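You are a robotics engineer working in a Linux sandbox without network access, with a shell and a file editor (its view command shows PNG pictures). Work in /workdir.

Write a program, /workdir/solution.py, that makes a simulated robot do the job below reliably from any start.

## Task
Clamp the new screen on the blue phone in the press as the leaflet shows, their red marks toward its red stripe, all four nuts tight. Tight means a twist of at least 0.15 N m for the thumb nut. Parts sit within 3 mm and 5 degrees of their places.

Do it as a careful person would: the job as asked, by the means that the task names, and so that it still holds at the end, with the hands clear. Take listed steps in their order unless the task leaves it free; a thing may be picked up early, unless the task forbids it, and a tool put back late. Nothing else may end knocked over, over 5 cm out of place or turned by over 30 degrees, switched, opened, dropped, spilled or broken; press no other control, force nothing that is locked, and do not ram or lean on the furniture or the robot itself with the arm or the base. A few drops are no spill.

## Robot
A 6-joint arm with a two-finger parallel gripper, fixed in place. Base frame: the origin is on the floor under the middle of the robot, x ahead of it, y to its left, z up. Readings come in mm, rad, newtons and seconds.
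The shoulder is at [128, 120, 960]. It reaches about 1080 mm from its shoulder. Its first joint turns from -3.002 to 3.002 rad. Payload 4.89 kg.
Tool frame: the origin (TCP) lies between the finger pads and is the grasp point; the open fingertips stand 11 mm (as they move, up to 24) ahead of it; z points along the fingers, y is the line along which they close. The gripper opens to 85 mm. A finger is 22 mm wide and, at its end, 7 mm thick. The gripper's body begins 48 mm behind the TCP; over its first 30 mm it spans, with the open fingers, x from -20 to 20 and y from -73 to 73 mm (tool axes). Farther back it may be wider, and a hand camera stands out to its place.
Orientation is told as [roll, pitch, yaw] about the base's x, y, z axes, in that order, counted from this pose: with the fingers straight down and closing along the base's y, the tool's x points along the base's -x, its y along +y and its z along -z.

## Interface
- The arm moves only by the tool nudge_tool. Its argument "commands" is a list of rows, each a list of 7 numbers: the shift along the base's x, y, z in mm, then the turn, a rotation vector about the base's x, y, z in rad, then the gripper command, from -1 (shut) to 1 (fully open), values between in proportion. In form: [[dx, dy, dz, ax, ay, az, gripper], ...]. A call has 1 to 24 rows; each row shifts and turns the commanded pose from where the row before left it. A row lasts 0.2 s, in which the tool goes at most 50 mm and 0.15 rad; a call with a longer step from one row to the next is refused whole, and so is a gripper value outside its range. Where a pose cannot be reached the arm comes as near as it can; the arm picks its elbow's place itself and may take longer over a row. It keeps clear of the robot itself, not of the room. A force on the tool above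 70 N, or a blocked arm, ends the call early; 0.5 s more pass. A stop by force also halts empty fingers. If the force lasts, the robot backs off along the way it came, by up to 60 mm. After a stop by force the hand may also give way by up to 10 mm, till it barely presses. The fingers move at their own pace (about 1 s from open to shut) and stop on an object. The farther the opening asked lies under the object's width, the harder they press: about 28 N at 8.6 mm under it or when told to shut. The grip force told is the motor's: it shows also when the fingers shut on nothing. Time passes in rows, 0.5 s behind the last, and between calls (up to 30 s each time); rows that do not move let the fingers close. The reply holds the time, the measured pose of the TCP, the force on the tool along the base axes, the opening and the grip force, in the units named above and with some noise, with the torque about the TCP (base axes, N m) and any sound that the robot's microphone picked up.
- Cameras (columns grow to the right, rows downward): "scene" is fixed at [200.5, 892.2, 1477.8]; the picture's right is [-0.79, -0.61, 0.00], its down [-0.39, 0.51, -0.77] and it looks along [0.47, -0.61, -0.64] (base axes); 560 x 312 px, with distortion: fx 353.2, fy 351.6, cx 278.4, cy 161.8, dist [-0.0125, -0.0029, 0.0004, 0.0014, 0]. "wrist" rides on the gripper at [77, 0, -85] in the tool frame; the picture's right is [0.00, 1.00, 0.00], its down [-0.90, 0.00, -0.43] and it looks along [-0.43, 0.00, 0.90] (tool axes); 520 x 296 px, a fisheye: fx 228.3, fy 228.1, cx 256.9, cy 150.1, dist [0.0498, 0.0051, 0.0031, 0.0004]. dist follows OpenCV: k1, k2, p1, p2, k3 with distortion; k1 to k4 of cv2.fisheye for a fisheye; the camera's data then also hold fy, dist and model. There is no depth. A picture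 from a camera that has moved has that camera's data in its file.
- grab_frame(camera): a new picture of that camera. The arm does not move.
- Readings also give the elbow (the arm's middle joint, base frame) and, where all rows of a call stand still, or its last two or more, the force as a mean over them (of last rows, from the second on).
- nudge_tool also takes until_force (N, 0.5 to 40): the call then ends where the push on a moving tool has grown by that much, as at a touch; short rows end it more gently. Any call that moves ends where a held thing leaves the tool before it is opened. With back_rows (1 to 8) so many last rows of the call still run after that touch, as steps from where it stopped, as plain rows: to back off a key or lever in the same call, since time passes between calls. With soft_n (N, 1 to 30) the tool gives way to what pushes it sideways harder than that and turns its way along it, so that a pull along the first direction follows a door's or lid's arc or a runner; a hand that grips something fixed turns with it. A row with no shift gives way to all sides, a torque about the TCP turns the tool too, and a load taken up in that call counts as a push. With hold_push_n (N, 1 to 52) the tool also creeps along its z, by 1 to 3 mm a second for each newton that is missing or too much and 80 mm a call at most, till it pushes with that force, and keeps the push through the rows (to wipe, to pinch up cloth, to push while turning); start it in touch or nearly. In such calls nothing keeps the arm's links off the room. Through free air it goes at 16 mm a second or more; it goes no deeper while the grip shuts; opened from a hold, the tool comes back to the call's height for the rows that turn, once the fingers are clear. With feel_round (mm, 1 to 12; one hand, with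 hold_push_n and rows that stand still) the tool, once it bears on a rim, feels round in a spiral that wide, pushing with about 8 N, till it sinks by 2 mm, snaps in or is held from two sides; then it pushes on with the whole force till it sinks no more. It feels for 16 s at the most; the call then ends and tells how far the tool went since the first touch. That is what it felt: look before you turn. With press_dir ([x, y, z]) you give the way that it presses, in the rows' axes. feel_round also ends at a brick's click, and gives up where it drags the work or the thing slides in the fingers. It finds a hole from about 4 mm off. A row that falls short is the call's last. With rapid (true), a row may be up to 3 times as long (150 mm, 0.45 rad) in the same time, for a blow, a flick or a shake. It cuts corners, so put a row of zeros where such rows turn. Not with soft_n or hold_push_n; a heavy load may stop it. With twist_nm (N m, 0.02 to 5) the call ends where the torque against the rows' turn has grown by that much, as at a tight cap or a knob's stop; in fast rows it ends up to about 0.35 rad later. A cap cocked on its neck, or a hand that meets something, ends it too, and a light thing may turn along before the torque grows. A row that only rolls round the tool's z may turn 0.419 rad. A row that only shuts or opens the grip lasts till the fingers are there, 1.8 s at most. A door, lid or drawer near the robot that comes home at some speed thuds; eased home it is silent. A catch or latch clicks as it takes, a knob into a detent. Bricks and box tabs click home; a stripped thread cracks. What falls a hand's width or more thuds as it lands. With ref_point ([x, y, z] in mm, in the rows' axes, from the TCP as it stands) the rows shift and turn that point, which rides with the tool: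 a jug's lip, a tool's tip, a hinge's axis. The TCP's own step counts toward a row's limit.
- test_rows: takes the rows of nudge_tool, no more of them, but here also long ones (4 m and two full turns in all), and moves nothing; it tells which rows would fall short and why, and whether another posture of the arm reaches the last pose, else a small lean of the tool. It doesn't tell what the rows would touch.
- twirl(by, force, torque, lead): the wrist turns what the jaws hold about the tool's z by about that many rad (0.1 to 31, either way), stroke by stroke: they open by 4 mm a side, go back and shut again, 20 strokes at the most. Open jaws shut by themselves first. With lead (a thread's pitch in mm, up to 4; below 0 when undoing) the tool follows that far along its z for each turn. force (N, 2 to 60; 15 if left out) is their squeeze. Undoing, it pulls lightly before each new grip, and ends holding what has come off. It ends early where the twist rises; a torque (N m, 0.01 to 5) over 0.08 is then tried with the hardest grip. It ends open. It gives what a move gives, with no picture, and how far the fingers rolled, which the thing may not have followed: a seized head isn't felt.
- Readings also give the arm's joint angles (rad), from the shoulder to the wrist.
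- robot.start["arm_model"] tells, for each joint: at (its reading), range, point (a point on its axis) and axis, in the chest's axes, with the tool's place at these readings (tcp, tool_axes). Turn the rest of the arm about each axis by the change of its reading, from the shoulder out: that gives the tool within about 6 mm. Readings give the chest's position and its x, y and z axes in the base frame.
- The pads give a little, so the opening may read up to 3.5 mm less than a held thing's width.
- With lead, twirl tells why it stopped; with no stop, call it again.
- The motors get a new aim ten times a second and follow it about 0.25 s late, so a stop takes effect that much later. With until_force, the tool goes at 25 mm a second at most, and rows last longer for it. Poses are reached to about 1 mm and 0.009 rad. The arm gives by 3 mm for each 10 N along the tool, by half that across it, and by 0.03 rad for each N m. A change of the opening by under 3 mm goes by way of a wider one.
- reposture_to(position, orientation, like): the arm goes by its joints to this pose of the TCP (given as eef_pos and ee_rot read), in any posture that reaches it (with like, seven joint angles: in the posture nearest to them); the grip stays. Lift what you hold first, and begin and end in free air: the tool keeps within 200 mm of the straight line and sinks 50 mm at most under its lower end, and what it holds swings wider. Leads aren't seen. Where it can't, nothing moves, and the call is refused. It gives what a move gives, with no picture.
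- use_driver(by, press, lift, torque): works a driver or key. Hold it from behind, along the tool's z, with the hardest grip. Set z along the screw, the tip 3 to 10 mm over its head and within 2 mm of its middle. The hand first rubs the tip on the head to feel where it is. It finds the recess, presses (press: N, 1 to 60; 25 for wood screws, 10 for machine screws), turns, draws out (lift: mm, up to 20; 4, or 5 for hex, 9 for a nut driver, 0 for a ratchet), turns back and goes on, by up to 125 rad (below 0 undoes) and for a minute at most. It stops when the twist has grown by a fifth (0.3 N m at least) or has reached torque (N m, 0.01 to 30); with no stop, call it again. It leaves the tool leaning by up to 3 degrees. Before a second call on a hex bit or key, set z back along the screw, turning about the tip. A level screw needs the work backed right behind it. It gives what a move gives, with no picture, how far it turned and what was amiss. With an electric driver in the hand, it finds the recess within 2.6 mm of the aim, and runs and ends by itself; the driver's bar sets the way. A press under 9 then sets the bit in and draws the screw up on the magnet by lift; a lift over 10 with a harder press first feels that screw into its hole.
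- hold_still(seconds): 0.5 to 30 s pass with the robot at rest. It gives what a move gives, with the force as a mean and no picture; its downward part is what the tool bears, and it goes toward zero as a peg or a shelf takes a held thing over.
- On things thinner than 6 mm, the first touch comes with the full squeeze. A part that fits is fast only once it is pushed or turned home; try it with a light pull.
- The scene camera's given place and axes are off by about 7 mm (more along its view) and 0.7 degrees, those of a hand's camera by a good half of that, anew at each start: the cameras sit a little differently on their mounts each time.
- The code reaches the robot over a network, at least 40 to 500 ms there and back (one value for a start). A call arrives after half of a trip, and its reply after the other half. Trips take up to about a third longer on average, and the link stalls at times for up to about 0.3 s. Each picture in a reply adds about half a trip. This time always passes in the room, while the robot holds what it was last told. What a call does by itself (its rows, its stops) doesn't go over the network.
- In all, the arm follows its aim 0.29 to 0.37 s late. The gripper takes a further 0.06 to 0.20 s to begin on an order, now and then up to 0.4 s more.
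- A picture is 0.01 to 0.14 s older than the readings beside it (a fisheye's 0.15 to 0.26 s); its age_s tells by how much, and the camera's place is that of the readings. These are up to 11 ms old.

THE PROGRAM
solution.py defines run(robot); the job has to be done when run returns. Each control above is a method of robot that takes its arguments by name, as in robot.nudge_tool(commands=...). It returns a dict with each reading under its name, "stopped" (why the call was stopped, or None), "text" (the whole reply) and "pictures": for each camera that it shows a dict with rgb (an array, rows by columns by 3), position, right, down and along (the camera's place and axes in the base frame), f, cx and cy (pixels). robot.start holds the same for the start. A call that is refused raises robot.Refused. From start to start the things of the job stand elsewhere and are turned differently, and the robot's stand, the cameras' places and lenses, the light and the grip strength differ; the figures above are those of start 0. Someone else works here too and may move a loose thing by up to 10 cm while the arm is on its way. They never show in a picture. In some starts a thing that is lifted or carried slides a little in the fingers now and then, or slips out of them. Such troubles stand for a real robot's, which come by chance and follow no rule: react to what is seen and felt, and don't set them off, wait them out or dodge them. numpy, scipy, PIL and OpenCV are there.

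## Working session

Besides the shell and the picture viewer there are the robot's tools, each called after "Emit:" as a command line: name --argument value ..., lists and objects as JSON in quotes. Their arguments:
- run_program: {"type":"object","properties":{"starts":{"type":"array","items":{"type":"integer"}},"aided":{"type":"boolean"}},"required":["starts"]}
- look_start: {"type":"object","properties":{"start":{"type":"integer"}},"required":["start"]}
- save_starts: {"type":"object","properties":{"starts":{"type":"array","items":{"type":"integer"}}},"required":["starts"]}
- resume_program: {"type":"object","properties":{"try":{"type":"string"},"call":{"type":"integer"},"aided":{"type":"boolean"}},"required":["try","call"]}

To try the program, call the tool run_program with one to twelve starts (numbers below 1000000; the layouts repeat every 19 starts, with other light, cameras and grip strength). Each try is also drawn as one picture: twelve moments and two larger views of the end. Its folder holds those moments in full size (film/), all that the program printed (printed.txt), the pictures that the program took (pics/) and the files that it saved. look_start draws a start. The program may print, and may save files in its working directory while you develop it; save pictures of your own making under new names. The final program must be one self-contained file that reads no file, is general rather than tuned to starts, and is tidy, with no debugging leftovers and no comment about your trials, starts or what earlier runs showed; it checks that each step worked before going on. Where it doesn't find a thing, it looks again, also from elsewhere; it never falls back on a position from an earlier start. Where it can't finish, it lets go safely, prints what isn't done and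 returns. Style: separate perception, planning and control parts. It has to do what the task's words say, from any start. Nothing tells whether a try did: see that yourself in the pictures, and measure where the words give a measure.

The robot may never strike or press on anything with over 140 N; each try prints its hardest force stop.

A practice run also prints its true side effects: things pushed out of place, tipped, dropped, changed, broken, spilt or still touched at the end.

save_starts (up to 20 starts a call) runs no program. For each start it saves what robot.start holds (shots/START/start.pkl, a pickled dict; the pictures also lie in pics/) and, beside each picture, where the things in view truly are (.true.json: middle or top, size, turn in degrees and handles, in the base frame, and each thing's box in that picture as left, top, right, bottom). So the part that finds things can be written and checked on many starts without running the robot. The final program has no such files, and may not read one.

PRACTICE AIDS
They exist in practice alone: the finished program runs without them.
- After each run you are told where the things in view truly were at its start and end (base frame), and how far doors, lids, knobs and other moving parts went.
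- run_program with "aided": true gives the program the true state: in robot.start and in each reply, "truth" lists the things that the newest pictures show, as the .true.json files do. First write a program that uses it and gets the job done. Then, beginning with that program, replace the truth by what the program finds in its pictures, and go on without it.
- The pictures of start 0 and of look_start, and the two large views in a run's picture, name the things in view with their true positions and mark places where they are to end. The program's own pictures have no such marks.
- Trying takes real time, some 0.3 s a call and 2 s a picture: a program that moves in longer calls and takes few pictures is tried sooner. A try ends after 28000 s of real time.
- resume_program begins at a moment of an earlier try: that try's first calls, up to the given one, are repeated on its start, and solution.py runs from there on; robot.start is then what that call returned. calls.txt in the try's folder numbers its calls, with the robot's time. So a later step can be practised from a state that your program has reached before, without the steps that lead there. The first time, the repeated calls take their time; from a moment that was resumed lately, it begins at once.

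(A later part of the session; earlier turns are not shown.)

```bash
cd /workdir; wc -l src/*; cat src/p_job.py
```

```text
  268 src/a_geometry.py
   97 src/b_parts.py
  255 src/c_view.py
  229 src/d_search.py
  198 src/e_scene.py
  407 src/g_plan.py
  105 src/m_arm.py
  332 src/p_job.py
 1891 total


# ======================================================================================
# Control: the job
# ======================================================================================

SQUEEZE = 14.0
SEATED = 2.5
SNUG, TIGHT = 0.07, 0.25
FIRST_TURN, ROUND_TURN, ROUNDS = 24.0, 5.0, 9
BENCH_GUESS = 750.0
MOST_TRIES = 36
# How far round a lost part's way it is searched for, and how many places are examined.
FALL_SEARCHES = ((110, 70), (600, 200))


class Job:
    """Mounts the parts in the leaflet's order and checks each step."""

    def __init__(self, robot):
        self.arm = Arm(robot)
        self.scene = self.planner = None
        self.held = self.held_width = None
        self.trail, self.tight = [], []

    # Looking

    def views_from(self, poses):
        """Pictures from these poses, or from as near to them as the arm gets."""
        views = []
        for pose in map(self.arm.reach.pulled_in, poses):
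            with suppress(Setback):
                (self.travel if self.planner else self.arm.reach_to)(pose)
            views.append(self.arm.look())
        return views

    def locate_press(self):
        """The press and the pad, roughly. The arm looks from several places until they show."""
        height = max(self.arm.pose[2, 3], 1000)
        for lookout in (at_height(self.arm.pose, height), *(frame(480, y, height) for y in (-300, 100, 400))):
            self.arm.reach_to(self.arm.reach.pulled_in(lookout))
            for spotter in (self.arm.overview(), self.arm.look()):
                spot = spot_pad(spotter, BENCH_GUESS)
                if spot is not None:
                    views = self.views_from([frame(spot[0] - 150, spot[1] + y, height) for y in (-150, 0, 150)])
                    landmarks = find_press(views, spotter, spot)
                    if landmarks:
                        return landmarks, views
        raise Setback("the press wasn't found")

    def survey(self):
        """Find the press, calibrate the hand camera on it, and find the leaflet and the parts."""
        landmarks, views = self.locate_press()
        press = landmarks[0]
        middle = place_of(press.pose)
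        score, phone = best_match(PHONE, views, middle, 320)
        if score > 0.4:
            landmarks.append(Thing(PHONE, phone))
        views += self.views_from(survey_poses(middle) + circling_poses(middle + [0, -50, 0]))
        self.arm.mount = calibrate(views, landmarks)
        if press.support < FAIR_SUPPORT:
            raise Setback("the press couldn't be measured")
        self.scene = Scene(press.pose, find_leaflet(views, press.pose))
        self.planner = Planner(self.scene, self.arm.reach)
        self.scene.find_laid_out(views)
        if any(map(self.scene.lacks, STEPS)):
            self.scene.find_laid_out(views + self.views_from(survey_poses(middle, 1.2)))
        self.scene.note_layout(views)

    def take_stock(self, attempt):
        """Look over the bench again, from other sides at each attempt, and closely at what may be a fallen part."""
        scene, middle = self.scene, place_of(self.scene.press)
        self.trail.append(place_of(self.arm.pose))
        self.rise()
        poses = survey_poses(middle, (0, -1.2, 1.2)[attempt % 3]) + circling_poses(middle)[2:5]
        self.travel(poses[3])
        self.arm.set_opening(OPEN)
        views = self.views_from(poses)
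        scene.review(views)
        seats = scene.next_seats()
        for margin, count in FALL_SEARCHES if seats else ():
            for suspect in scene.fallen(seats, views, self.trail, margin, count)[:3]:
                if scene.lacks(seats):
                    close = self.views_from(self.planner.close_poses(suspect))
                    scene.add(scene.fallen(seats, views + close, [place_of(suspect.middle)], 15, 0), seats)
        scene.find_laid_out(views)

    # Moving

    def rise(self):
        """Draw the hand up out of whatever it is near."""
        lift = self.scene.bench + 25 + HOVER - self.arm.pose[2, 3]
        self.arm.move(backed(self.arm.aim, max(lift, 5)), SLOW)

    def check_hold(self):
        if self.held and abs(self.arm.gap - self.held_width + 1) > 3.5:
            name, self.held = self.held.kind.name, None
            self.arm.set_opening(self.held_width + PLAY)
            raise Setback(f"the {name} isn't in the fingers")

    def travel(self, target):
        """Go over all that stands between the hand and the target."""
        arm = self.arm
        points, step = hand_points(round(arm.gap), round(max(arm.opening, arm.gap))), FAST
        if self.held:
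            points, step = np.vstack([points, transform(self.held.pose, self.held.kind.outline)]), CAREFUL
        for leg in self.planner.route(arm.aim, target, points, step):
            stop = arm.follow(leg)
            self.check_hold()
            if stop:
                raise Setback(stop)

    def lower_round(self, hand):
        """Bring the open fingers down round a part. Their tips may come to touch what it lies on."""
        self.arm.reach_to(backed(hand, 28), CAREFUL)
        self.arm.reach_to(backed(hand, 7), SLOW, until_force=6)
        self.arm.settle(backed(hand, 7), within=0.7)
        self.arm.move(hand, CREEP, until_force=4)
        if self.arm.pose[2, 3] > hand[2, 3] + 5:
            raise Setback("the fingers came down on something")

    # Taking and placing

    def approach(self, thing, grasp):
        """Hover over a part and look at it again. Tells whether it still lies as the plan had it."""
        planned = thing.pose
        self.arm.opening = grasp.width + PLAY
        self.travel(backed(planned @ grasp.hand, HOVER))
        seen = track(thing, self.arm.look())
        if not seen:
            self.planner.tried.append(planned @ grasp.hand)
            raise Setback(f"the {thing.kind.name} isn't where it was")
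        thing.pose = seen.pose
        return apart(thing.pose, planned) < 4

    def pick(self, thing, grasp):
        arm, hand = self.arm, thing.pose @ grasp.hand
        self.planner.tried.append(hand)
        self.lower_round(hand)
        arm.set_opening(grasp.width - SQUEEZE)
        self.scene.things.remove(thing)
        self.held = Thing(thing.kind, raised(grasp.in_hand, (inverse(arm.pose) @ hand)[2, 3]))
        self.held_width = grasp.width
        self.check_hold()
        self.trail = [place_of(thing.pose)]
        stop = arm.move(raised(arm.aim, 16), SLOW, until_force=20)
        self.check_hold()
        if stop:
            self.let_go()
            raise Setback(f"the {thing.kind.name} doesn't come free")

    def inspect_held(self):
        seen = find_in_hand(self.held.kind, self.arm.look(), self.held.pose)
        self.check_hold()
        if seen.support > FAIR_SUPPORT - 0.1:
            self.held = seen

    def hover_over(self, seat):
        """Carry the held part over its seat. Returns the hand pose that seats it, or None if there is none."""
        for _ in range(2):
            goal = self.planner.seating(self.held.pose, seat)[1]
            if goal is None:
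                return None
            self.travel(raised(goal @ inverse(self.held.pose), seat.entry + 14))
            self.inspect_held()
            if self.planner.seating_cost(seat.kind, self.held.pose, goal) < IMPOSSIBLE:
                return goal @ inverse(self.held.pose)
        return None

    def slide_down(self, z, enough):
        """Lower the held part toward a height. Where a guide pushes it aside, go on straight down from there."""
        arm = self.arm
        for force in (4, 6, 6):
            before = arm.pose[2, 3]
            arm.move(at_height(arm.aim, z), CREEP, until_force=force)
            self.check_hold()
            if not enough < arm.pose[2, 3] < before - 1:
                return

    def insert(self, seat):
        """Lower the held part into its seat. Tells whether the way it is held allowed that."""
        arm = self.arm
        for _ in range(3):
            hand = self.hover_over(seat)
            if hand is None:
                return False
            seated = hand[2, 3] + max(overhang(seat.kind, self.held.pose), 0) + SEATED
            arm.settle(raised(hand, seat.entry + 3))
            self.slide_down(hand[2, 3] - 3, seated + seat.rest)
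            if arm.pose[2, 3] > seated:
                arm.feel_in(10)
                self.check_hold()
            if arm.pose[2, 3] < seated + seat.rest:
                return True
            arm.move(raised(hand, seat.entry + 14), SLOW)
            self.check_hold()
        raise Setback(f"the {seat.kind.name} doesn't go into its seat")

    def let_go(self):
        """Open the fingers and draw them up. Returns the part as it was left."""
        arm, held, self.held = self.arm, self.held, None
        thing = Thing(held.kind, arm.pose @ held.pose)
        arm.set_opening(self.held_width + PLAY)
        arm.move(backed(arm.aim, 20), SLOW)
        arm.move(backed(arm.aim, HOVER - 20), CAREFUL)
        return thing

    def put_aside(self):
        """Set the held part down in a free place, or else on whatever is under it. Returns it as it was left."""
        hand = self.planner.putting_aside(self.held, self.held_width)
        if hand is None:
            hand = at_height(self.arm.aim, self.scene.bench)
        else:
            self.travel(raised(hand, 20))
        self.arm.move(raised(hand, -5), CREEP, until_force=3)
        return self.let_go()

    def drag(self, thing):
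        """Draw a part that the fingers can't get round into the open."""
        stroke = self.planner.dragging(thing)
        if stroke:
            arm, (start, end) = self.arm, stroke
            self.planner.tried.append(end)
            arm.set_opening(0)
            self.travel(raised(start, HOVER))
            arm.move(raised(start, -4), CREEP, until_force=3)
            arm.move(raised(arm.aim, -1.5))
            arm.move(at_height(end, arm.aim[2, 3]), CREEP, until_force=15)

    def mount_one(self, seats):
        """Take a loose part and put it in one of the seats, or else aside."""
        kind, move = seats[0].kind, self.planner.next_move(seats)
        if not move:
            for thing in self.scene.loose(kind)[:1]:
                self.drag(thing)
            raise Setback(f"no {kind.name} can be taken")
        thing, grasp, seat = move
        if not self.approach(thing, grasp):
            return
        self.pick(thing, grasp)
        if seat is None:
            self.put_aside()
            raise Setback(f"a stray {thing.kind.name} has been set down")
        if not self.insert(seat):
            self.scene.note_put_down(self.put_aside())
            return
        if kind is NUT:
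            self.arm.twirl(FIRST_TURN, SNUG)
        self.let_go()
        self.confirm(seat)

    def confirm(self, seat):
        """Check that the part just let go shows in its seat."""
        view = self.arm.look()
        seen = track(Thing(seat.kind, self.scene.press @ seat.pose, seat=seat), view)
        if not (seen and seen.support > seat.proof and has_colour(seen, [view]) and self.scene.sits_in(seen, seat)):
            raise Setback(f"the {seat.kind.name} doesn't show clearly in its seat")
        self.scene.mount(seat)
        self.planner.tried.clear()

    def assemble(self):
        """Go through the leaflet's steps. After a setback the bench is looked over again."""
        tries, setbacks, unsure = Counter(), 0, False
        while seats := self.scene.next_seats():
            tries[seats[0].kind] += 1
            if tries[seats[0].kind] > MOST_TRIES:
                raise Setback(f"a {seats[0].kind.name} couldn't be mounted")
            try:
                if unsure:
                    self.recover(setbacks - 1)
                    unsure = False
                else:
                    self.mount_one(seats)
            except (Setback, self.arm.robot.Refused) as setback:
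                print(f"Looking again: {setback}")
                setbacks, unsure = setbacks + 1, True

    def recover(self, attempt):
        if self.held:
            self.put_aside()
        self.take_stock(attempt)

    # The nuts

    def turn_nut(self, seat):
        """Turn a mounted nut a little further. Tells whether it was tight already."""
        in_hand = grasps_of(NUT)[0].in_hand
        hand = self.scene.press @ seat.pose @ inverse(in_hand)
        self.arm.opening = NUT.size[1] + PLAY
        self.travel(raised(hand, 28))
        self.lower_round(hand)
        rolled, tight = self.arm.twirl(ROUND_TURN, TIGHT)
        self.arm.move(raised(self.arm.aim, 28), SLOW)
        return tight and rolled < 1

    def tighten(self):
        """Turn the nuts down crosswise, a little at a time so that the bars stay level, till none turns further."""
        for _ in range(ROUNDS):
            self.tight = [seat for seat in STEPS[-1] if self.turn_nut(seat)]
            if len(self.tight) == len(STEPS[-1]):
                return
        raise Setback("the thumb nuts don't get tight")

    # The whole

    def do(self):
        self.survey()
        self.assemble()
        self.tighten()

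    def withdraw(self):
        if self.held:
            self.put_aside()
        if self.planner:
            self.rise()
            self.travel(survey_poses(place_of(self.scene.press))[3])

    def undone(self):
        vacant = [seat for seats in STEPS for seat in (self.scene.vacant(seats) if self.scene else seats)]
        return ([f"mounting a {seat.kind.name}" for seat in vacant]
                + ["tightening a thumb nut" for seat in STEPS[-1] if seat not in self.tight])


def run(robot):
    job = Job(robot)
    for stage in (job.do, job.withdraw):
        try:
            stage()
        except (Setback, robot.Refused) as setback:
            print(f"Stopped: {setback}")
    undone = job.undone()
    print("Not done: " + ", ".join(undone) if undone else "The screen is clamped and all four nuts are tight.")
```

```bash
cd /workdir; ps aux | grep t36 | head; cat src/a_geometry.py src/b_parts.py
```

```text
agent     9792  0.0  0.0   4320  2672 ?        S    05:38   0:00 grep t36
"""Clamp the new screen on the blue phone in the screen press, as the leaflet shows.

Leaflet order: four corner stops, phone, screen, rubber pad, pressure plate,
two clamp bars, four washers, four thumb nuts.

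Lengths are in mm and angles in rad. A pose is a 4x4 matrix in the base frame. A part's
frame has its origin in the middle of its underside. The hand frame has its origin at the
TCP, y along the closing line, z up the fingers and the camera on its -x side.
"""
import itertools
from collections import Counter
from contextlib import suppress
from dataclasses import dataclass, replace
from functools import cached_property, lru_cache

import cv2
import numpy as np
from scipy.fft import fft2, ifft2
from scipy.linalg import eigvalsh
from scipy.ndimage import gaussian_filter1d
from scipy.optimize import linear_sum_assignment
from scipy.spatial.transform import Rotation

# ======================================================================================
# Geometry of the hand and of the parts
# ======================================================================================


def frame(x=0.0, y=0.0, z=0.0, yaw=0.0, pitch=0.0, roll=0.0):
    pose = np.eye(4)
    pose[:3, :3] = Rotation.from_euler("xyz", [roll, pitch, yaw]).as_matrix()
    pose[:3, 3] = x, y, z
    return pose


def twist(vector):
    """Pose from a shift and a rotation vector."""
    pose = np.eye(4)
    pose[:3, :3] = Rotation.from_rotvec(vector[3:]).as_matrix()
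    pose[:3, 3] = vector[:3]
    return pose


def inverse(pose):
    return np.linalg.inv(pose)


def transform(pose, points):
    return np.asarray(points, float) @ pose[:3, :3].T + pose[:3, 3]


def raised(pose, height):
    return frame(z=height) @ pose


def at_height(pose, z):
    return raised(pose, z - pose[2, 3])


def at_place(pose, place):
    return frame(*(place - pose[:3, 3])) @ pose


def backed(hand, distance):
    """A hand pose drawn back upward; a steeply rolled hand goes at right angles to its closing line."""
    across = hand[:3, 1] * (abs(hand[2, 1]) > 0.2)
    way = (0, 0, 1) - across * across[2]
    return frame(*distance * way / np.linalg.norm(way)) @ hand


def place_of(pose):
    return pose[:3, 3]


def yaw_of(pose):
    return np.arctan2(pose[1, 0], pose[0, 0])


def tilt_of(pose):
    return np.arccos(np.clip(pose[2, 2], -1, 1))


def turn_between(start, end):
    """Rotation vector, in base axes, that takes one pose's axes to the other's."""
    return Rotation.from_matrix(end[:3, :3] @ start[:3, :3].T).as_rotvec()


def apart(one, other):
    """Horizontal distance between two poses."""
    return np.linalg.norm(one[:2, 3] - other[:2, 3])


def wrap(angle, period=2 * np.pi):
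    return (angle + period / 2) % period - period / 2


def rectangle(length, width, x=0.0, y=0.0, corner=0.0):
    """Outline of a rectangle, with rounded corners if a radius is given."""
    points = []
    for quarter, (sx, sy) in enumerate([(1, 1), (-1, 1), (-1, -1), (1, -1)]):
        for angle in (quarter + np.linspace(0, 1, 4 if corner else 1)) * np.pi / 2:
            points.append([x + sx * (length / 2 - corner) + corner * np.cos(angle),
                           y + sy * (width / 2 - corner) + corner * np.sin(angle)])
    return np.array(points)


def circle(diameter, x=0.0, y=0.0, sides=24):
    angles = np.arange(sides) * 2 * np.pi / sides
    return np.c_[x + diameter / 2 * np.cos(angles), y + diameter / 2 * np.sin(angles)]


def prism(outline, *heights):
    """Corners of an outline repeated at the given heights."""
    return np.vstack([np.c_[outline, np.full(len(outline), float(z))] for z in heights])


def box(xs, ys, zs):
    return np.array(list(itertools.product(xs, ys, zs)), float)


def fill_in(corners, spacing):
    """Points on all the lines between a convex piece's corners."""
    return np.vstack([np.linspace(one, other, int(np.linalg.norm(other - one) / spacing) + 2)
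                      for one, other in itertools.combinations(corners, 2)])


class Block:
    """A box that stands on a pose's origin."""

    def __init__(self, pose, size):
        self.half = np.array(size) / 2
        self.to_own = inverse(pose @ frame(z=self.half[2]))
        self.top = transform(pose, prism(rectangle(*size[:2]), 0, size[2]))[:, 2].max()

    def distances(self, points):
        outside = np.abs(transform(self.to_own, points)) - self.half
        return np.linalg.norm(np.maximum(outside, 0), axis=-1) + np.minimum(outside.max(-1), 0)


def fingertip(gap):
    """How far the fingertips stand ahead of the TCP; they swing on 55 mm links."""
    return 24.1 - 55 + np.sqrt(55 ** 2 - ((gap - 14) / 2) ** 2)


def finger_solids(gap):
    """Convex pieces of both fingers in the hand frame: pad, knuckle and links."""
    end, half = -fingertip(gap), gap / 2
    knee = (63 + 0.1 * gap, 62 + 0.28 * gap)
    links = [(half + 2, end + 38), (half + 32, end + 44), knee, (35, 90), (13, 75), (13, 60)]
    one = [box((-11, 11), (half, half + 7), (end, end + 38)),
           box((-8, 8), (half + 7, half + 14), (end + 12, end + 38)),
           np.array([(x, y, z) for x in (-19, 19) for y, z in links], float)]
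    return one + [solid * [1, -1, 1] for solid in one]


OPEN = 85.0
PALM = box((-32, 32), (-38, 38), (62, 75))
UPPER_HAND = [box((-115, -40), (-25, 25), (70, 125)), box((35, 62), (-20, 20), (80, 130)),
              prism(circle(84, sides=8), 75, 300)]


@dataclass
class Edge:
    """A convex piece whose outline shows in pictures, and the colour change to look for there.

    With a sign, the first mix of red, green and blue is higher (+1) or lower (-1) inside the
    outline. With sign 0 any change in the mixes counts. A flat mark faces up (+1) or down (-1).
    """
    corners: np.ndarray
    mixes: tuple
    sign: int = 0
    facing: int = 0

    @property
    def solid(self):
        return not self.facing


def printed(outline, z, mixes, sign):
    return Edge(prism(outline, z), mixes, sign, facing=1)


def hole(outline, top, mixes):
    """Both mouths of a hole through a part."""
    return [printed(outline, top, mixes, -1), Edge(prism(outline, 0), mixes, -1, facing=-1)]


@dataclass(eq=False)
class Kind:
    """A kind of part, which looks the same after a turn by its period (0 if it is round).

    Each of its colours is a test with the points at which that holds. The fingers close across
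    its width, with their tips at one of the given heights over its underside. They may be shifted
    along the part, and rolled about its length by some degrees. After a fall it may lie at a
    pitch and roll, in degrees, at which it rests on a level or leans on something.
    """
    name: str
    size: tuple
    period: float
    edges: list
    colours: list
    tips: tuple = ()
    shifts: tuple = (0,)
    rolls: tuple = (0,)
    rests: tuple = ((0, 0),)
    leans: tuple = ()

    @cached_property
    def body(self):
        """The corners of its solid pieces."""
        return np.vstack([edge.corners for edge in self.edges if edge.solid]
                         or [prism(rectangle(*self.size[:2]), 0, self.size[2])])

    @cached_property
    def outline(self):
        """Points all over the box that it fits in."""
        return fill_in(prism(rectangle(*self.size[:2]), 0, self.size[2]), 5)

    def laid(self, pose):
        """The pose moved so that the part's middle is over the origin and its lowest point at height 0."""
        x, y, _ = transform(pose, (0, 0, self.size[2] / 2))
        return frame(-x, -y, -transform(pose, self.body)[:, 2].min()) @ pose

    def lying(self, angles):
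        return self.laid(frame(0, 0, 0, 0, *np.radians(angles))) if any(angles) else np.eye(4)


@dataclass(eq=False)
class Seat:
    """Where a part belongs in the press's frame, and how far above that it meets its guides and comes to rest.

    Its proof is the share of the part's outlines that has to show there for one look to be enough.
    """
    kind: Kind
    pose: np.ndarray
    entry: float
    rest: float = 0.0
    proof: float = 0.6


def is_orange(rgb):
    red, green, blue = np.moveaxis(rgb, -1, 0)
    return (red > 1.3 * green) & (red > 1.8 * blue)


def is_yellow(rgb):
    red, green, blue = np.moveaxis(rgb, -1, 0)
    return (green - blue > 0.35 * green + 10) & (green > 0.68 * red) & (red > 0.85 * green)


def is_brass(rgb):
    red, green, blue = np.moveaxis(rgb, -1, 0)
    return (blue < 0.7 * green) & (green > 0.54 * red) & (red > 0.85 * green)


def is_teal(rgb):
    red, green, blue = np.moveaxis(rgb, -1, 0)
    return (green - red > 0.2 * green + 5) & (blue - red > 0.2 * blue + 5)


def is_blue(rgb):
    return rgb[..., 2] > 1.1 * rgb[..., 0]


def is_grey(rgb):
    return rgb.min(-1) > 0.55 * rgb.max(-1)


RED = ((1, -0.5, -0.5),)
BRIGHT = ((0.4, 0.4, 0.2),)
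RED_ONLY = ((1, 0, 0),)
YELLOW = ((0.5, 0.5, -1),)
BRASS = ((0.5, 0.5, -1), (0.12, 0.12, 0.12))
ANY_COLOUR = ((0.6, 0, 0), (0, 0.6, 0), (0, 0, 0.6))

FULL_TURN = 2 * np.pi
SLAB = rectangle(130, 58, corner=4)
SLAB_PATCH = rectangle(60, 20)
SLAB_SHIFTS = (0, 6, -6, 12, -12, -25)
RED_MARK = rectangle(7.5, 32, 59)
STOP_HOLE = -6.0
STOP_FIN = np.array([(x, y, z) for y in (-0.5, 13) for x, z in ((1, 16), (-1, 16), (-0.3, 19), (-2, 19))])
SLAB_LEANS = ((15, 0), *itertools.product((0, 15, -15), (30, 60)))
MARKED_LEANS = (*SLAB_LEANS, *((-pitch, -roll) for pitch, roll in SLAB_LEANS))

# A corner stop's hole is in its (-x, -y) corner and its notch opens toward (+x, +y).
STOP = Kind("corner stop", (26, 26, 19), FULL_TURN, [
    Edge(box((-13, 1), (-13, 13), (0, 16.2)), RED, 1),
    Edge(box((-13, 13), (-13, 1), (0, 16.2)), RED, 1),
    Edge(STOP_FIN, RED, 1),
    Edge(STOP_FIN[:, [1, 0, 2]], RED, 1),
    *hole(rectangle(6.5, 6.5, STOP_HOLE, STOP_HOLE), 16.2, RED_ONLY)],
    [(is_orange, prism([(-8, 6), (6, -8), (-5, 4), (4, -5)], 16))],
    tips=(3, 8, 13), shifts=(0, 4, -4), rolls=(0, 7, -7),
    rests=((0, 0), (0, 180), (0, 165), (-15, 180), (90, 0), (-90, 0), (0, 90), (0, -90), (45, -90)),
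    leans=((40, 0), (-40, 0), (0, 40), (0, -40)))
# The phone and the screen have their red marks toward +x.
PHONE = Kind("blue phone", (130, 58, 8), FULL_TURN, [
    printed(RED_MARK, 8, RED, 1),
    printed(rectangle(122, 50), 8, BRIGHT, 1),
    printed(rectangle(63, 45, -6.4), 8, BRIGHT, -1),
    printed(rectangle(15.4, 16.2, -49.3), 8, RED, 1),
    printed(rectangle(20, 27, 40.1, 8), 8, RED, 1)],
    [(is_blue, box((-30, 0, 30), (-27.3, 27.3), (8,)))], tips=(0,), shifts=SLAB_SHIFTS, leans=MARKED_LEANS)
SCREEN = Kind("new screen", (130, 58, 2), FULL_TURN, [
    printed(RED_MARK, 2, RED, 1),
    Edge(prism(SLAB, 0, 2), ANY_COLOUR)],
    [(is_grey, box((-49, 40), (2, 5), (2,))), (is_orange, box((59,), (-9, 0, 9), (2,)))],
    tips=(-3.5,), shifts=SLAB_SHIFTS, leans=MARKED_LEANS)
PAD = Kind("rubber pad", (130, 58, 5), np.pi, [Edge(prism(SLAB, 0, 5), YELLOW, 1)],
           [(is_yellow, prism(SLAB_PATCH, 5))], tips=(-2,), shifts=SLAB_SHIFTS, leans=SLAB_LEANS)
PLATE = Kind("pressure plate", (130, 58, 8), np.pi, [
    printed(SLAB, 7.7, ANY_COLOUR, 0),
    Edge(prism(SLAB, 0.3, 7.7), ANY_COLOUR)],
    [(is_grey, prism(SLAB_PATCH, 8))], tips=(0,), shifts=SLAB_SHIFTS, leans=SLAB_LEANS)
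BAR = Kind("clamp bar", (116, 20, 9), np.pi, [
    Edge(prism(rectangle(116, 19.8), 0, 9), BRIGHT, -1),
    *hole(circle(7, 48, sides=12), 9, BRIGHT),
    *hole(circle(7, -48, sides=12), 9, BRIGHT)],
    [(is_grey, prism(rectangle(60, 6), 9))],
    tips=(0,), shifts=(0, 12, -12, 25, -25), rolls=(0, 4, -4, 7, -7, 10, -10),
    rests=((0, 0), (0, 90)), leans=((20, 0), (20, 90), (0, 45), (20, 45), (-20, 45)))
WASHER = Kind("washer", (18, 18, 4), 0, [
    Edge(prism(circle(18), 0.6, 3.8), ANY_COLOUR),
    *hole(circle(6.7, sides=12), 3.8, RED_ONLY)],
    [(is_grey, prism(circle(12.5, sides=6), 4))], tips=(-1.5,), rests=((0, 0), (0, 90)), leans=((0, 30), (0, 60)))
NUT = Kind("thumb nut", (26, 26, 16), 0, [
    Edge(np.vstack([prism(circle(25.2), 6, 15), prism(circle(23.6), 16)]), BRASS),
    Edge(prism(circle(14), 0, 6), BRASS),
    *hole(circle(6.2, sides=12), 16, RED_ONLY)],
    [(is_brass, prism(circle(16, sides=6), 16))], tips=(5, 9, 13), shifts=(0, 4, -4),
    rests=((0, 0), (0, 47), (0, 90), (0, 180)), leans=((0, 135),))

# The press's frame lies in the middle of its top face, with x toward the red stripe.
PRESS = Kind("press", (200, 130, 12), FULL_TURN, [
    printed(rectangle(9, 44, 90.5), 0, RED, 1),
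    Edge(prism(rectangle(199.8, 129.7, corner=6), -0.2), BRIGHT)],
    [(is_orange, prism(rectangle(3, 30, 90.5), 0))])
PEGS = [frame(-72.4, -36.4), frame(72.4, -36.4, 0, np.pi / 2),
        frame(72.4, 36.4, 0, np.pi), frame(-72.4, 36.4, 0, -np.pi / 2)]
PEG_SIZE = (6, 6, 10)
STUDS = [(30, 48), (-30, -48), (30, -48), (-30, 48)]
STUD_SIZE = (6, 6, 42)
THREAD_PITCH = 1.0

# The flat parts and the washers are laid out on two mats, each on risers as high as the press.
MAT_HEIGHT = 4.0
SLAB_MAT, SLAB_RISER, SLAB_RISER_PLACES = (266, 176, MAT_HEIGHT), (14, 40, 12), (37.5, -37.5)
WASHER_MAT, WASHER_RISER = (184, 36, MAT_HEIGHT), (11, 20, 12)

# The leaflet's frame lies in the middle of its foot, with x toward its back.
LEAFLET_SIZE = (420.0, 297.0)
LEAFLET_LEAN = np.radians(20)
# How far behind the leaflet's foot the hand may go, and from which height over the bench on.
BACK_ROOM = ((148, 0), (96, 190))

STEPS = [
    [Seat(STOP, peg @ frame(-STOP_HOLE, -STOP_HOLE), 10) for peg in PEGS],
    [Seat(PHONE, frame(), 19, proof=0.85)],
    [Seat(SCREEN, frame(z=8), 11, proof=0.85)],
    [Seat(PAD, frame(z=10), 9, proof=0.85)],
    [Seat(PLATE, frame(z=15), 4, proof=0.85)],
    [Seat(BAR, frame(x, 0, 23, np.pi / 2), 19) for x in (30, -30)],
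    [Seat(WASHER, frame(x, y, 32), 10) for x, y in STUDS],
    [Seat(NUT, frame(x, y, 36), 6, rest=4.5) for x, y in STUDS]]
```

```bash
cd /workdir; cat src/e_scene.py src/m_arm.py
```

```text
WORK_AREA = (280, 350)
FALL_HEIGHTS = np.array([0, 4, 12, 20, 28, 36, 44, 52])


def floor_block(pose, size):
    """A block that stands on a pose and goes on deep under it."""
    return Block(raised(pose, -100), np.add(size, (0, 0, 100)))


def lies_over(thing, kind, pose):
    """Whether a thing lies over a part of another kind at a pose."""
    x, y, z = place_of(inverse(pose) @ thing.middle)
    return thing.kind is not kind and abs(x) < kind.size[0] / 2 and abs(y) < kind.size[1] / 2 and z > kind.size[2]


class Scene:
    """What is known of the bench: the press, the leaflet, the mats and the parts."""

    def __init__(self, press, leaflet):
        self.press, self.leaflet = press, leaflet
        self.bench = press[2, 3] - PRESS.size[2]
        foot = at_height(press, self.bench)
        self.floors = [floor_block(foot, (3000, 3000, 0)), floor_block(foot, PRESS.size)]
        self.things, self.homes, self.risers, self.first_views = [], [], [], []

    def levels(self, pose):
        """The heights at which a part can lie here: on what is under it, or on risers as high as the press."""
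        under = [floor.top for floor in self.floors if floor.distances(place_of(at_height(pose, floor.top))) < 0.1]
        return {round(max(under, default=self.bench), 2), round(self.press[2, 3], 2)}

    def clutter(self, without=None):
        """Blocks for the bench, the mats, the press and the parts. Mounted parts fill the room under them."""
        return [*self.floors, *self.risers,
                *(Block(self.press @ peg, PEG_SIZE) for peg in PEGS),
                *(Block(self.press @ frame(x, y), STUD_SIZE) for x, y in STUDS),
                *(floor_block(thing.pose, thing.kind.size) if thing.seat else thing.block
                  for thing in self.things if thing is not without)]

    def loose(self, kind):
        return [thing for thing in self.things if thing.kind is kind and thing.seat is None]

    def vacant(self, seats):
        return [seat for seat in seats if all(thing.seat is not seat for thing in self.things)]

    def next_seats(self):
        """The vacant seats of the leaflet's first step that isn't done."""
        return next(filter(None, map(self.vacant, STEPS)), [])

    def lacks(self, seats):
        """Whether fewer loose parts are known than these seats still need."""
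        return len(self.loose(seats[0].kind)) < len(self.vacant(seats))

    def sits_in(self, thing, seat, within=2.1):
        miss = inverse(self.press @ seat.pose) @ thing.pose
        miss = raised(miss, -np.clip(miss[2, 3], 0, seat.rest))
        askew = abs(wrap(yaw_of(miss), thing.kind.period)) if thing.kind.period else 0.0
        return np.abs(place_of(miss)).max() < within and max(askew, tilt_of(miss)) < 0.085

    def topmost_over(self, kind, pose):
        """The part that has to go first if others lie over one of a kind at a pose, or None."""
        upper = next((thing for thing in self.things if lies_over(thing, kind, pose)), None)
        return upper and (self.topmost_over(upper.kind, upper.pose) or upper)

    def is_on_press(self, thing):
        return (np.abs(place_of(inverse(self.press) @ thing.middle)[:2]) < np.array(PRESS.size[:2]) / 2).all()

    def is_taken(self, thing):
        """Whether the leaflets, or a known part with the same outline, are in a thing's place."""
        behind, aside, _ = place_of(inverse(self.leaflet) @ thing.middle)
        alike = [other for other in self.things
                 if other.kind is thing.kind or other.seat is None and other.kind.size[:2] == thing.kind.size[:2]]
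        return (behind > 0 and -0.5 < aside / LEAFLET_SIZE[0] < 1.5
                or any(apart(other.middle, thing.middle) < thing.kind.size[1] / 2 for other in alike))

    def contacts(self, thing):
        """How many known things a thing touches."""
        points = transform(thing.pose, thing.kind.outline)
        return sum(block.distances(points).min() < 3 for block in self.clutter())

    def merit(self, thing):
        """A pose that needs a prop is less likely than one at rest on a level, the more so if no prop is known."""
        return thing.support - (0 if thing.resting else 0.08 if self.contacts(thing) > 1 else 0.16)

    def could_hold(self, thing):
        """Whether a thing could lie so: in a free place, neither in the air nor sunk into what is under it."""
        body = transform(thing.pose, thing.kind.body)
        return not (self.is_taken(thing) or not (thing.resting or self.contacts(thing))
                    or any(floor.distances(body).min() < -3 for floor in self.floors)
                    or any(other.block.distances(place_of(thing.middle)) < -0.7 for other in self.things))

    def mount(self, seat):
        self.things.append(Thing(seat.kind, self.press @ seat.pose, seat=seat))

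    def note_put_down(self, thing):
        """Add a part that the hand has set down; it settles level."""
        z = min(self.levels(thing.pose), key=lambda level: abs(level - thing.pose[2, 3]))
        self.things.append(Thing(thing.kind, frame(*thing.pose[:2, 3], z, yaw_of(thing.pose))))

    def examine(self, kind, pose, views, levels=None):
        """The part that the views clearly show near a pose, or None."""
        near = best_views(views, pose)
        thing = near and max(measure(kind, pose, near, levels or self.levels), key=self.merit)
        return thing if thing and thing.support > FAIR_SUPPORT and has_colour(thing, near) else None

    def is_mirage(self, thing):
        """Whether a match rests on edges of one direction alone, or on a pattern that was there from the first."""
        if thing.least_support < POOR_SUPPORT:
            return True
        at_home = any(apart(home.middle, thing.middle) < (home.kind.size[1] + thing.kind.size[1]) / 2 for home in self.homes)
        return not (thing.resting or at_home) and bool(self.examine(thing.kind, thing.pose, self.first_views))

    def candidates(self, seats, views, area, heights, attitudes, count):
        """The things that may be one more part for these seats, the likeliest first.

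        They are looked for within the area's corners, at these heights over the bench and in these
        attitudes, and about so many places are examined.
        """
        if not self.lacks(seats):
            return []
        kind, found = seats[0].kind, []
        matcher = Matcher(kind, views, *np.clip(area, self.press[:2, 3] - WORK_AREA, self.press[:2, 3] + WORK_AREA))
        for angles in attitudes:
            poses = (pose for _, pose in matcher.likely_poses(self.bench + heights, angles, least=0.25)
                     if not self.is_taken(Thing(kind, pose)))
            found += [self.examine(kind, pose, views) for pose in itertools.islice(poses, max(count // len(attitudes), 6))]
        found = [thing for thing in found if thing and self.could_hold(thing) and not self.is_mirage(thing)]
        found.sort(key=self.merit, reverse=True)
        return [thing for index, thing in enumerate(found)
                if all(apart(thing.middle, other.middle) > kind.size[1] / 2 for other in found[:index])]

    def add(self, things, seats):
        for thing in things:
            if self.lacks(seats) and thing.support > GOOD_SUPPORT and self.could_hold(thing):
                self.things.append(thing)

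    def fallen(self, seats, views, places, margin, count):
        """Candidates for a part that may have fallen anyhow within a margin round some places."""
        kind, places = seats[0].kind, np.array(places)[:, :2]
        highest = max(PRESS.size[2] + seats[0].pose[2, 3] + seats[0].entry, 30)
        return self.candidates(seats, views, (places.min(0) - margin, places.max(0) + margin),
                               FALL_HEIGHTS[FALL_HEIGHTS < highest], kind.rests + kind.leans, count)

    def find_laid_out(self, views):
        """Find the parts that lie level on the bench or on risers."""
        for seats in STEPS:
            usual_first = (0, PRESS.size[2]) if seats[0].kind in (STOP, BAR, NUT) else (PRESS.size[2], 0)
            for height in usual_first:
                things = self.candidates(seats, views, ([-np.inf], [np.inf]), np.array([height]), [(0, 0)], 12)
                self.add([thing for thing in things if thing.upright], seats)

    def note_layout(self, views):
        """Remember how the bench looked and where the parts lay at first, and so where the mats and their risers are."""
        self.first_views, self.homes = views, [replace(thing) for thing in self.things]
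        slabs, washers = ([at_height(home.pose, self.bench) for home in self.homes if home.kind.size[:2] == kind.size[:2]
                           and abs(home.pose[2, 3] - self.press[2, 3]) < 3] for kind in (PAD, WASHER))
        if len(washers) > 1:
            row = place_of(washers[0]) - place_of(max(washers, key=lambda pose: apart(pose, washers[0])))
            washers = [frame(*place_of(pose), np.arctan2(row[1], row[0])) for pose in washers]
        self.risers = ([Block(pose @ frame(x), SLAB_RISER) for pose in slabs for x in SLAB_RISER_PLACES]
                       + [Block(pose, WASHER_RISER) for pose in washers])
        for poses, size in ((slabs, SLAB_MAT), (washers, WASHER_MAT)):
            if len(poses) > 2:
                places = transform(inverse(poses[0]), [place_of(pose) for pose in poses])
                self.floors.append(floor_block(poses[0] @ frame(*(places.min(0) + places.max(0)) / 2), size))

    def at_seat(self, seat, views):
        """The part that shows in or near its seat, or None."""
        goal = self.press @ seat.pose
        return self.examine(seat.kind, goal, views, lambda _: {goal[2, 3], goal[2, 3] + seat.rest})

    def review_seats(self, views):
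        """Note the parts that have left their seats, and those that have got into the present step's.

        A mounted part that doesn't show is taken to be hidden, unless the part under it has gone.
        The stops are half hidden and held by their pegs.
        """
        for thing in [thing for thing in self.things if thing.kind is not STOP]:
            seen = self.at_seat(thing.seat, views)
            if seen and not self.sits_in(seen, thing.seat, within=3):
                self.things[self.things.index(thing)] = seen
            elif not seen and any(lies_over(thing, seat.kind, self.press @ seat.pose) for seat in self.next_seats()):
                self.things.remove(thing)
        for seat in self.next_seats():
            seen = self.at_seat(seat, views)
            if seen and self.sits_in(seen, seat):
                self.mount(seat)

    def review(self, views):
        """Look afresh at the seats, and keep those loose parts that still rest in their places."""
        known = [thing for thing in self.things if thing.seat is None and thing.upright]
        self.things = [thing for thing in self.things if thing.seat is not None]
        self.review_seats(views)
        for thing in known:
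            seen = self.examine(thing.kind, thing.pose, views)
            if seen and seen.upright and seen.support > GOOD_SUPPORT and self.could_hold(seen):
                self.things.append(seen)


# ======================================================================================
# Control: the arm
# ======================================================================================

FAST, CAREFUL, SLOW, CREEP = 40.0, 20.0, 6.0, 2.0
ROWS_PER_CALL = 24


class Setback(Exception):
    """A step didn't work."""


class Arm:
    """Moves to absolute poses through the robot's relative rows, and takes pictures."""

    def __init__(self, robot):
        self.robot, self.reach = robot, Reach(robot.start)
        self.reading = robot.start
        self.aim = self.pose
        self.opening = OPEN
        self.mount = np.zeros(6)

    @property
    def pose(self):
        roll, pitch, yaw = self.reading["ee_rot"]
        return frame(*self.reading["eef_pos"], yaw, pitch, roll)

    @property
    def gap(self):
        return self.reading["finger_gap"]

    def follow(self, poses, **options):
        """Go through the poses, one a row. Returns why the move was stopped, or None."""
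        grip = float(np.clip(2 * self.opening / OPEN - 1, -1, 1))
        for first in range(0, len(poses), ROWS_PER_CALL):
            ends = poses[first:first + ROWS_PER_CALL]
            rows = [[*map(float, place_of(end) - place_of(start)), *map(float, turn_between(start, end)), grip]
                    for start, end in zip([self.aim] + ends, ends)]
            self.reading = self.robot.nudge_tool(commands=rows, **options)
            stop = self.reading["stopped"] or next((key for key in self.reading if "out of reach" in key), None)
            self.aim = self.pose if stop else ends[-1]
            if stop:
                return stop
        return None

    def move(self, target, step=FAST, **options):
        """Go straight to the target. Returns why the move was stopped, or None."""
        return self.follow(self.reach.between(self.aim, target, step)[1:], **options)

    def reach_to(self, target, step=FAST, **options):
        """Go straight to the target through free air."""
        stop = self.move(target, step, **options)
        if stop:
            raise Setback(stop)

    def settle(self, target, within=0.45, tries=7):
        """Go to the target and correct what the joints' play leaves."""
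        self.reach_to(target, SLOW)
        for _ in range(tries):
            miss = place_of(target) - place_of(self.pose)
            turn = turn_between(self.pose, target)
            if np.linalg.norm(miss[:2]) < within and abs(miss[2]) < 0.6 and np.abs(turn).max() < 0.006:
                break
            self.aim = at_place(twist(np.r_[0, 0, 0, -0.7 * turn]) @ target, place_of(target) - 0.7 * miss)
            self.reach_to(target)

    def set_opening(self, opening):
        self.opening = opening
        self.follow([self.aim])

    def feel_in(self, push):
        """Bear down and feel round until the held part sinks into its guides."""
        if not self.follow([self.aim] * 4, hold_push_n=push, feel_round=3, press_dir=[0, 0, -1]):
            self.stay()

    def stay(self):
        """Make the measured pose the commanded one; a feel that runs out leaves the two apart."""
        with suppress(self.robot.Refused):
            self.reading = self.robot.reposture_to(position=self.reading["eef_pos"], orientation=self.reading["ee_rot"],
                                                   like=self.reading["joint angles"])
        self.aim = self.pose

    def twirl(self, angle, torque):
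        """Turn a nut by up to this angle. Tells how far it went and whether its twist rose to the torque."""
        rolled, stop = 0.0, None
        for _ in range(3):
            self.reading = self.robot.twirl(by=angle - rolled, torque=torque, lead=np.sign(angle) * THREAD_PITCH)
            self.aim, self.opening = self.pose, self.gap
            rolled, stop = rolled + self.reading["fingers rolled"], self.reading["stopped"]
            if stop or abs(rolled) > abs(angle) - 1:
                break
        return rolled, "rose to the torque" in (stop or "")

    def look(self):
        self.reading = self.robot.hold_still(seconds=0.5)
        if np.linalg.norm(place_of(self.aim) - place_of(self.pose)) > 3:
            self.aim = self.pose
        view = View(self.robot.grab_frame(camera="wrist")["pictures"]["wrist"], self.pose, self.gap)
        view.set_mount(self.mount)
        return view

    def overview(self):
        return View(self.robot.grab_frame(camera="scene")["pictures"]["scene"])
```

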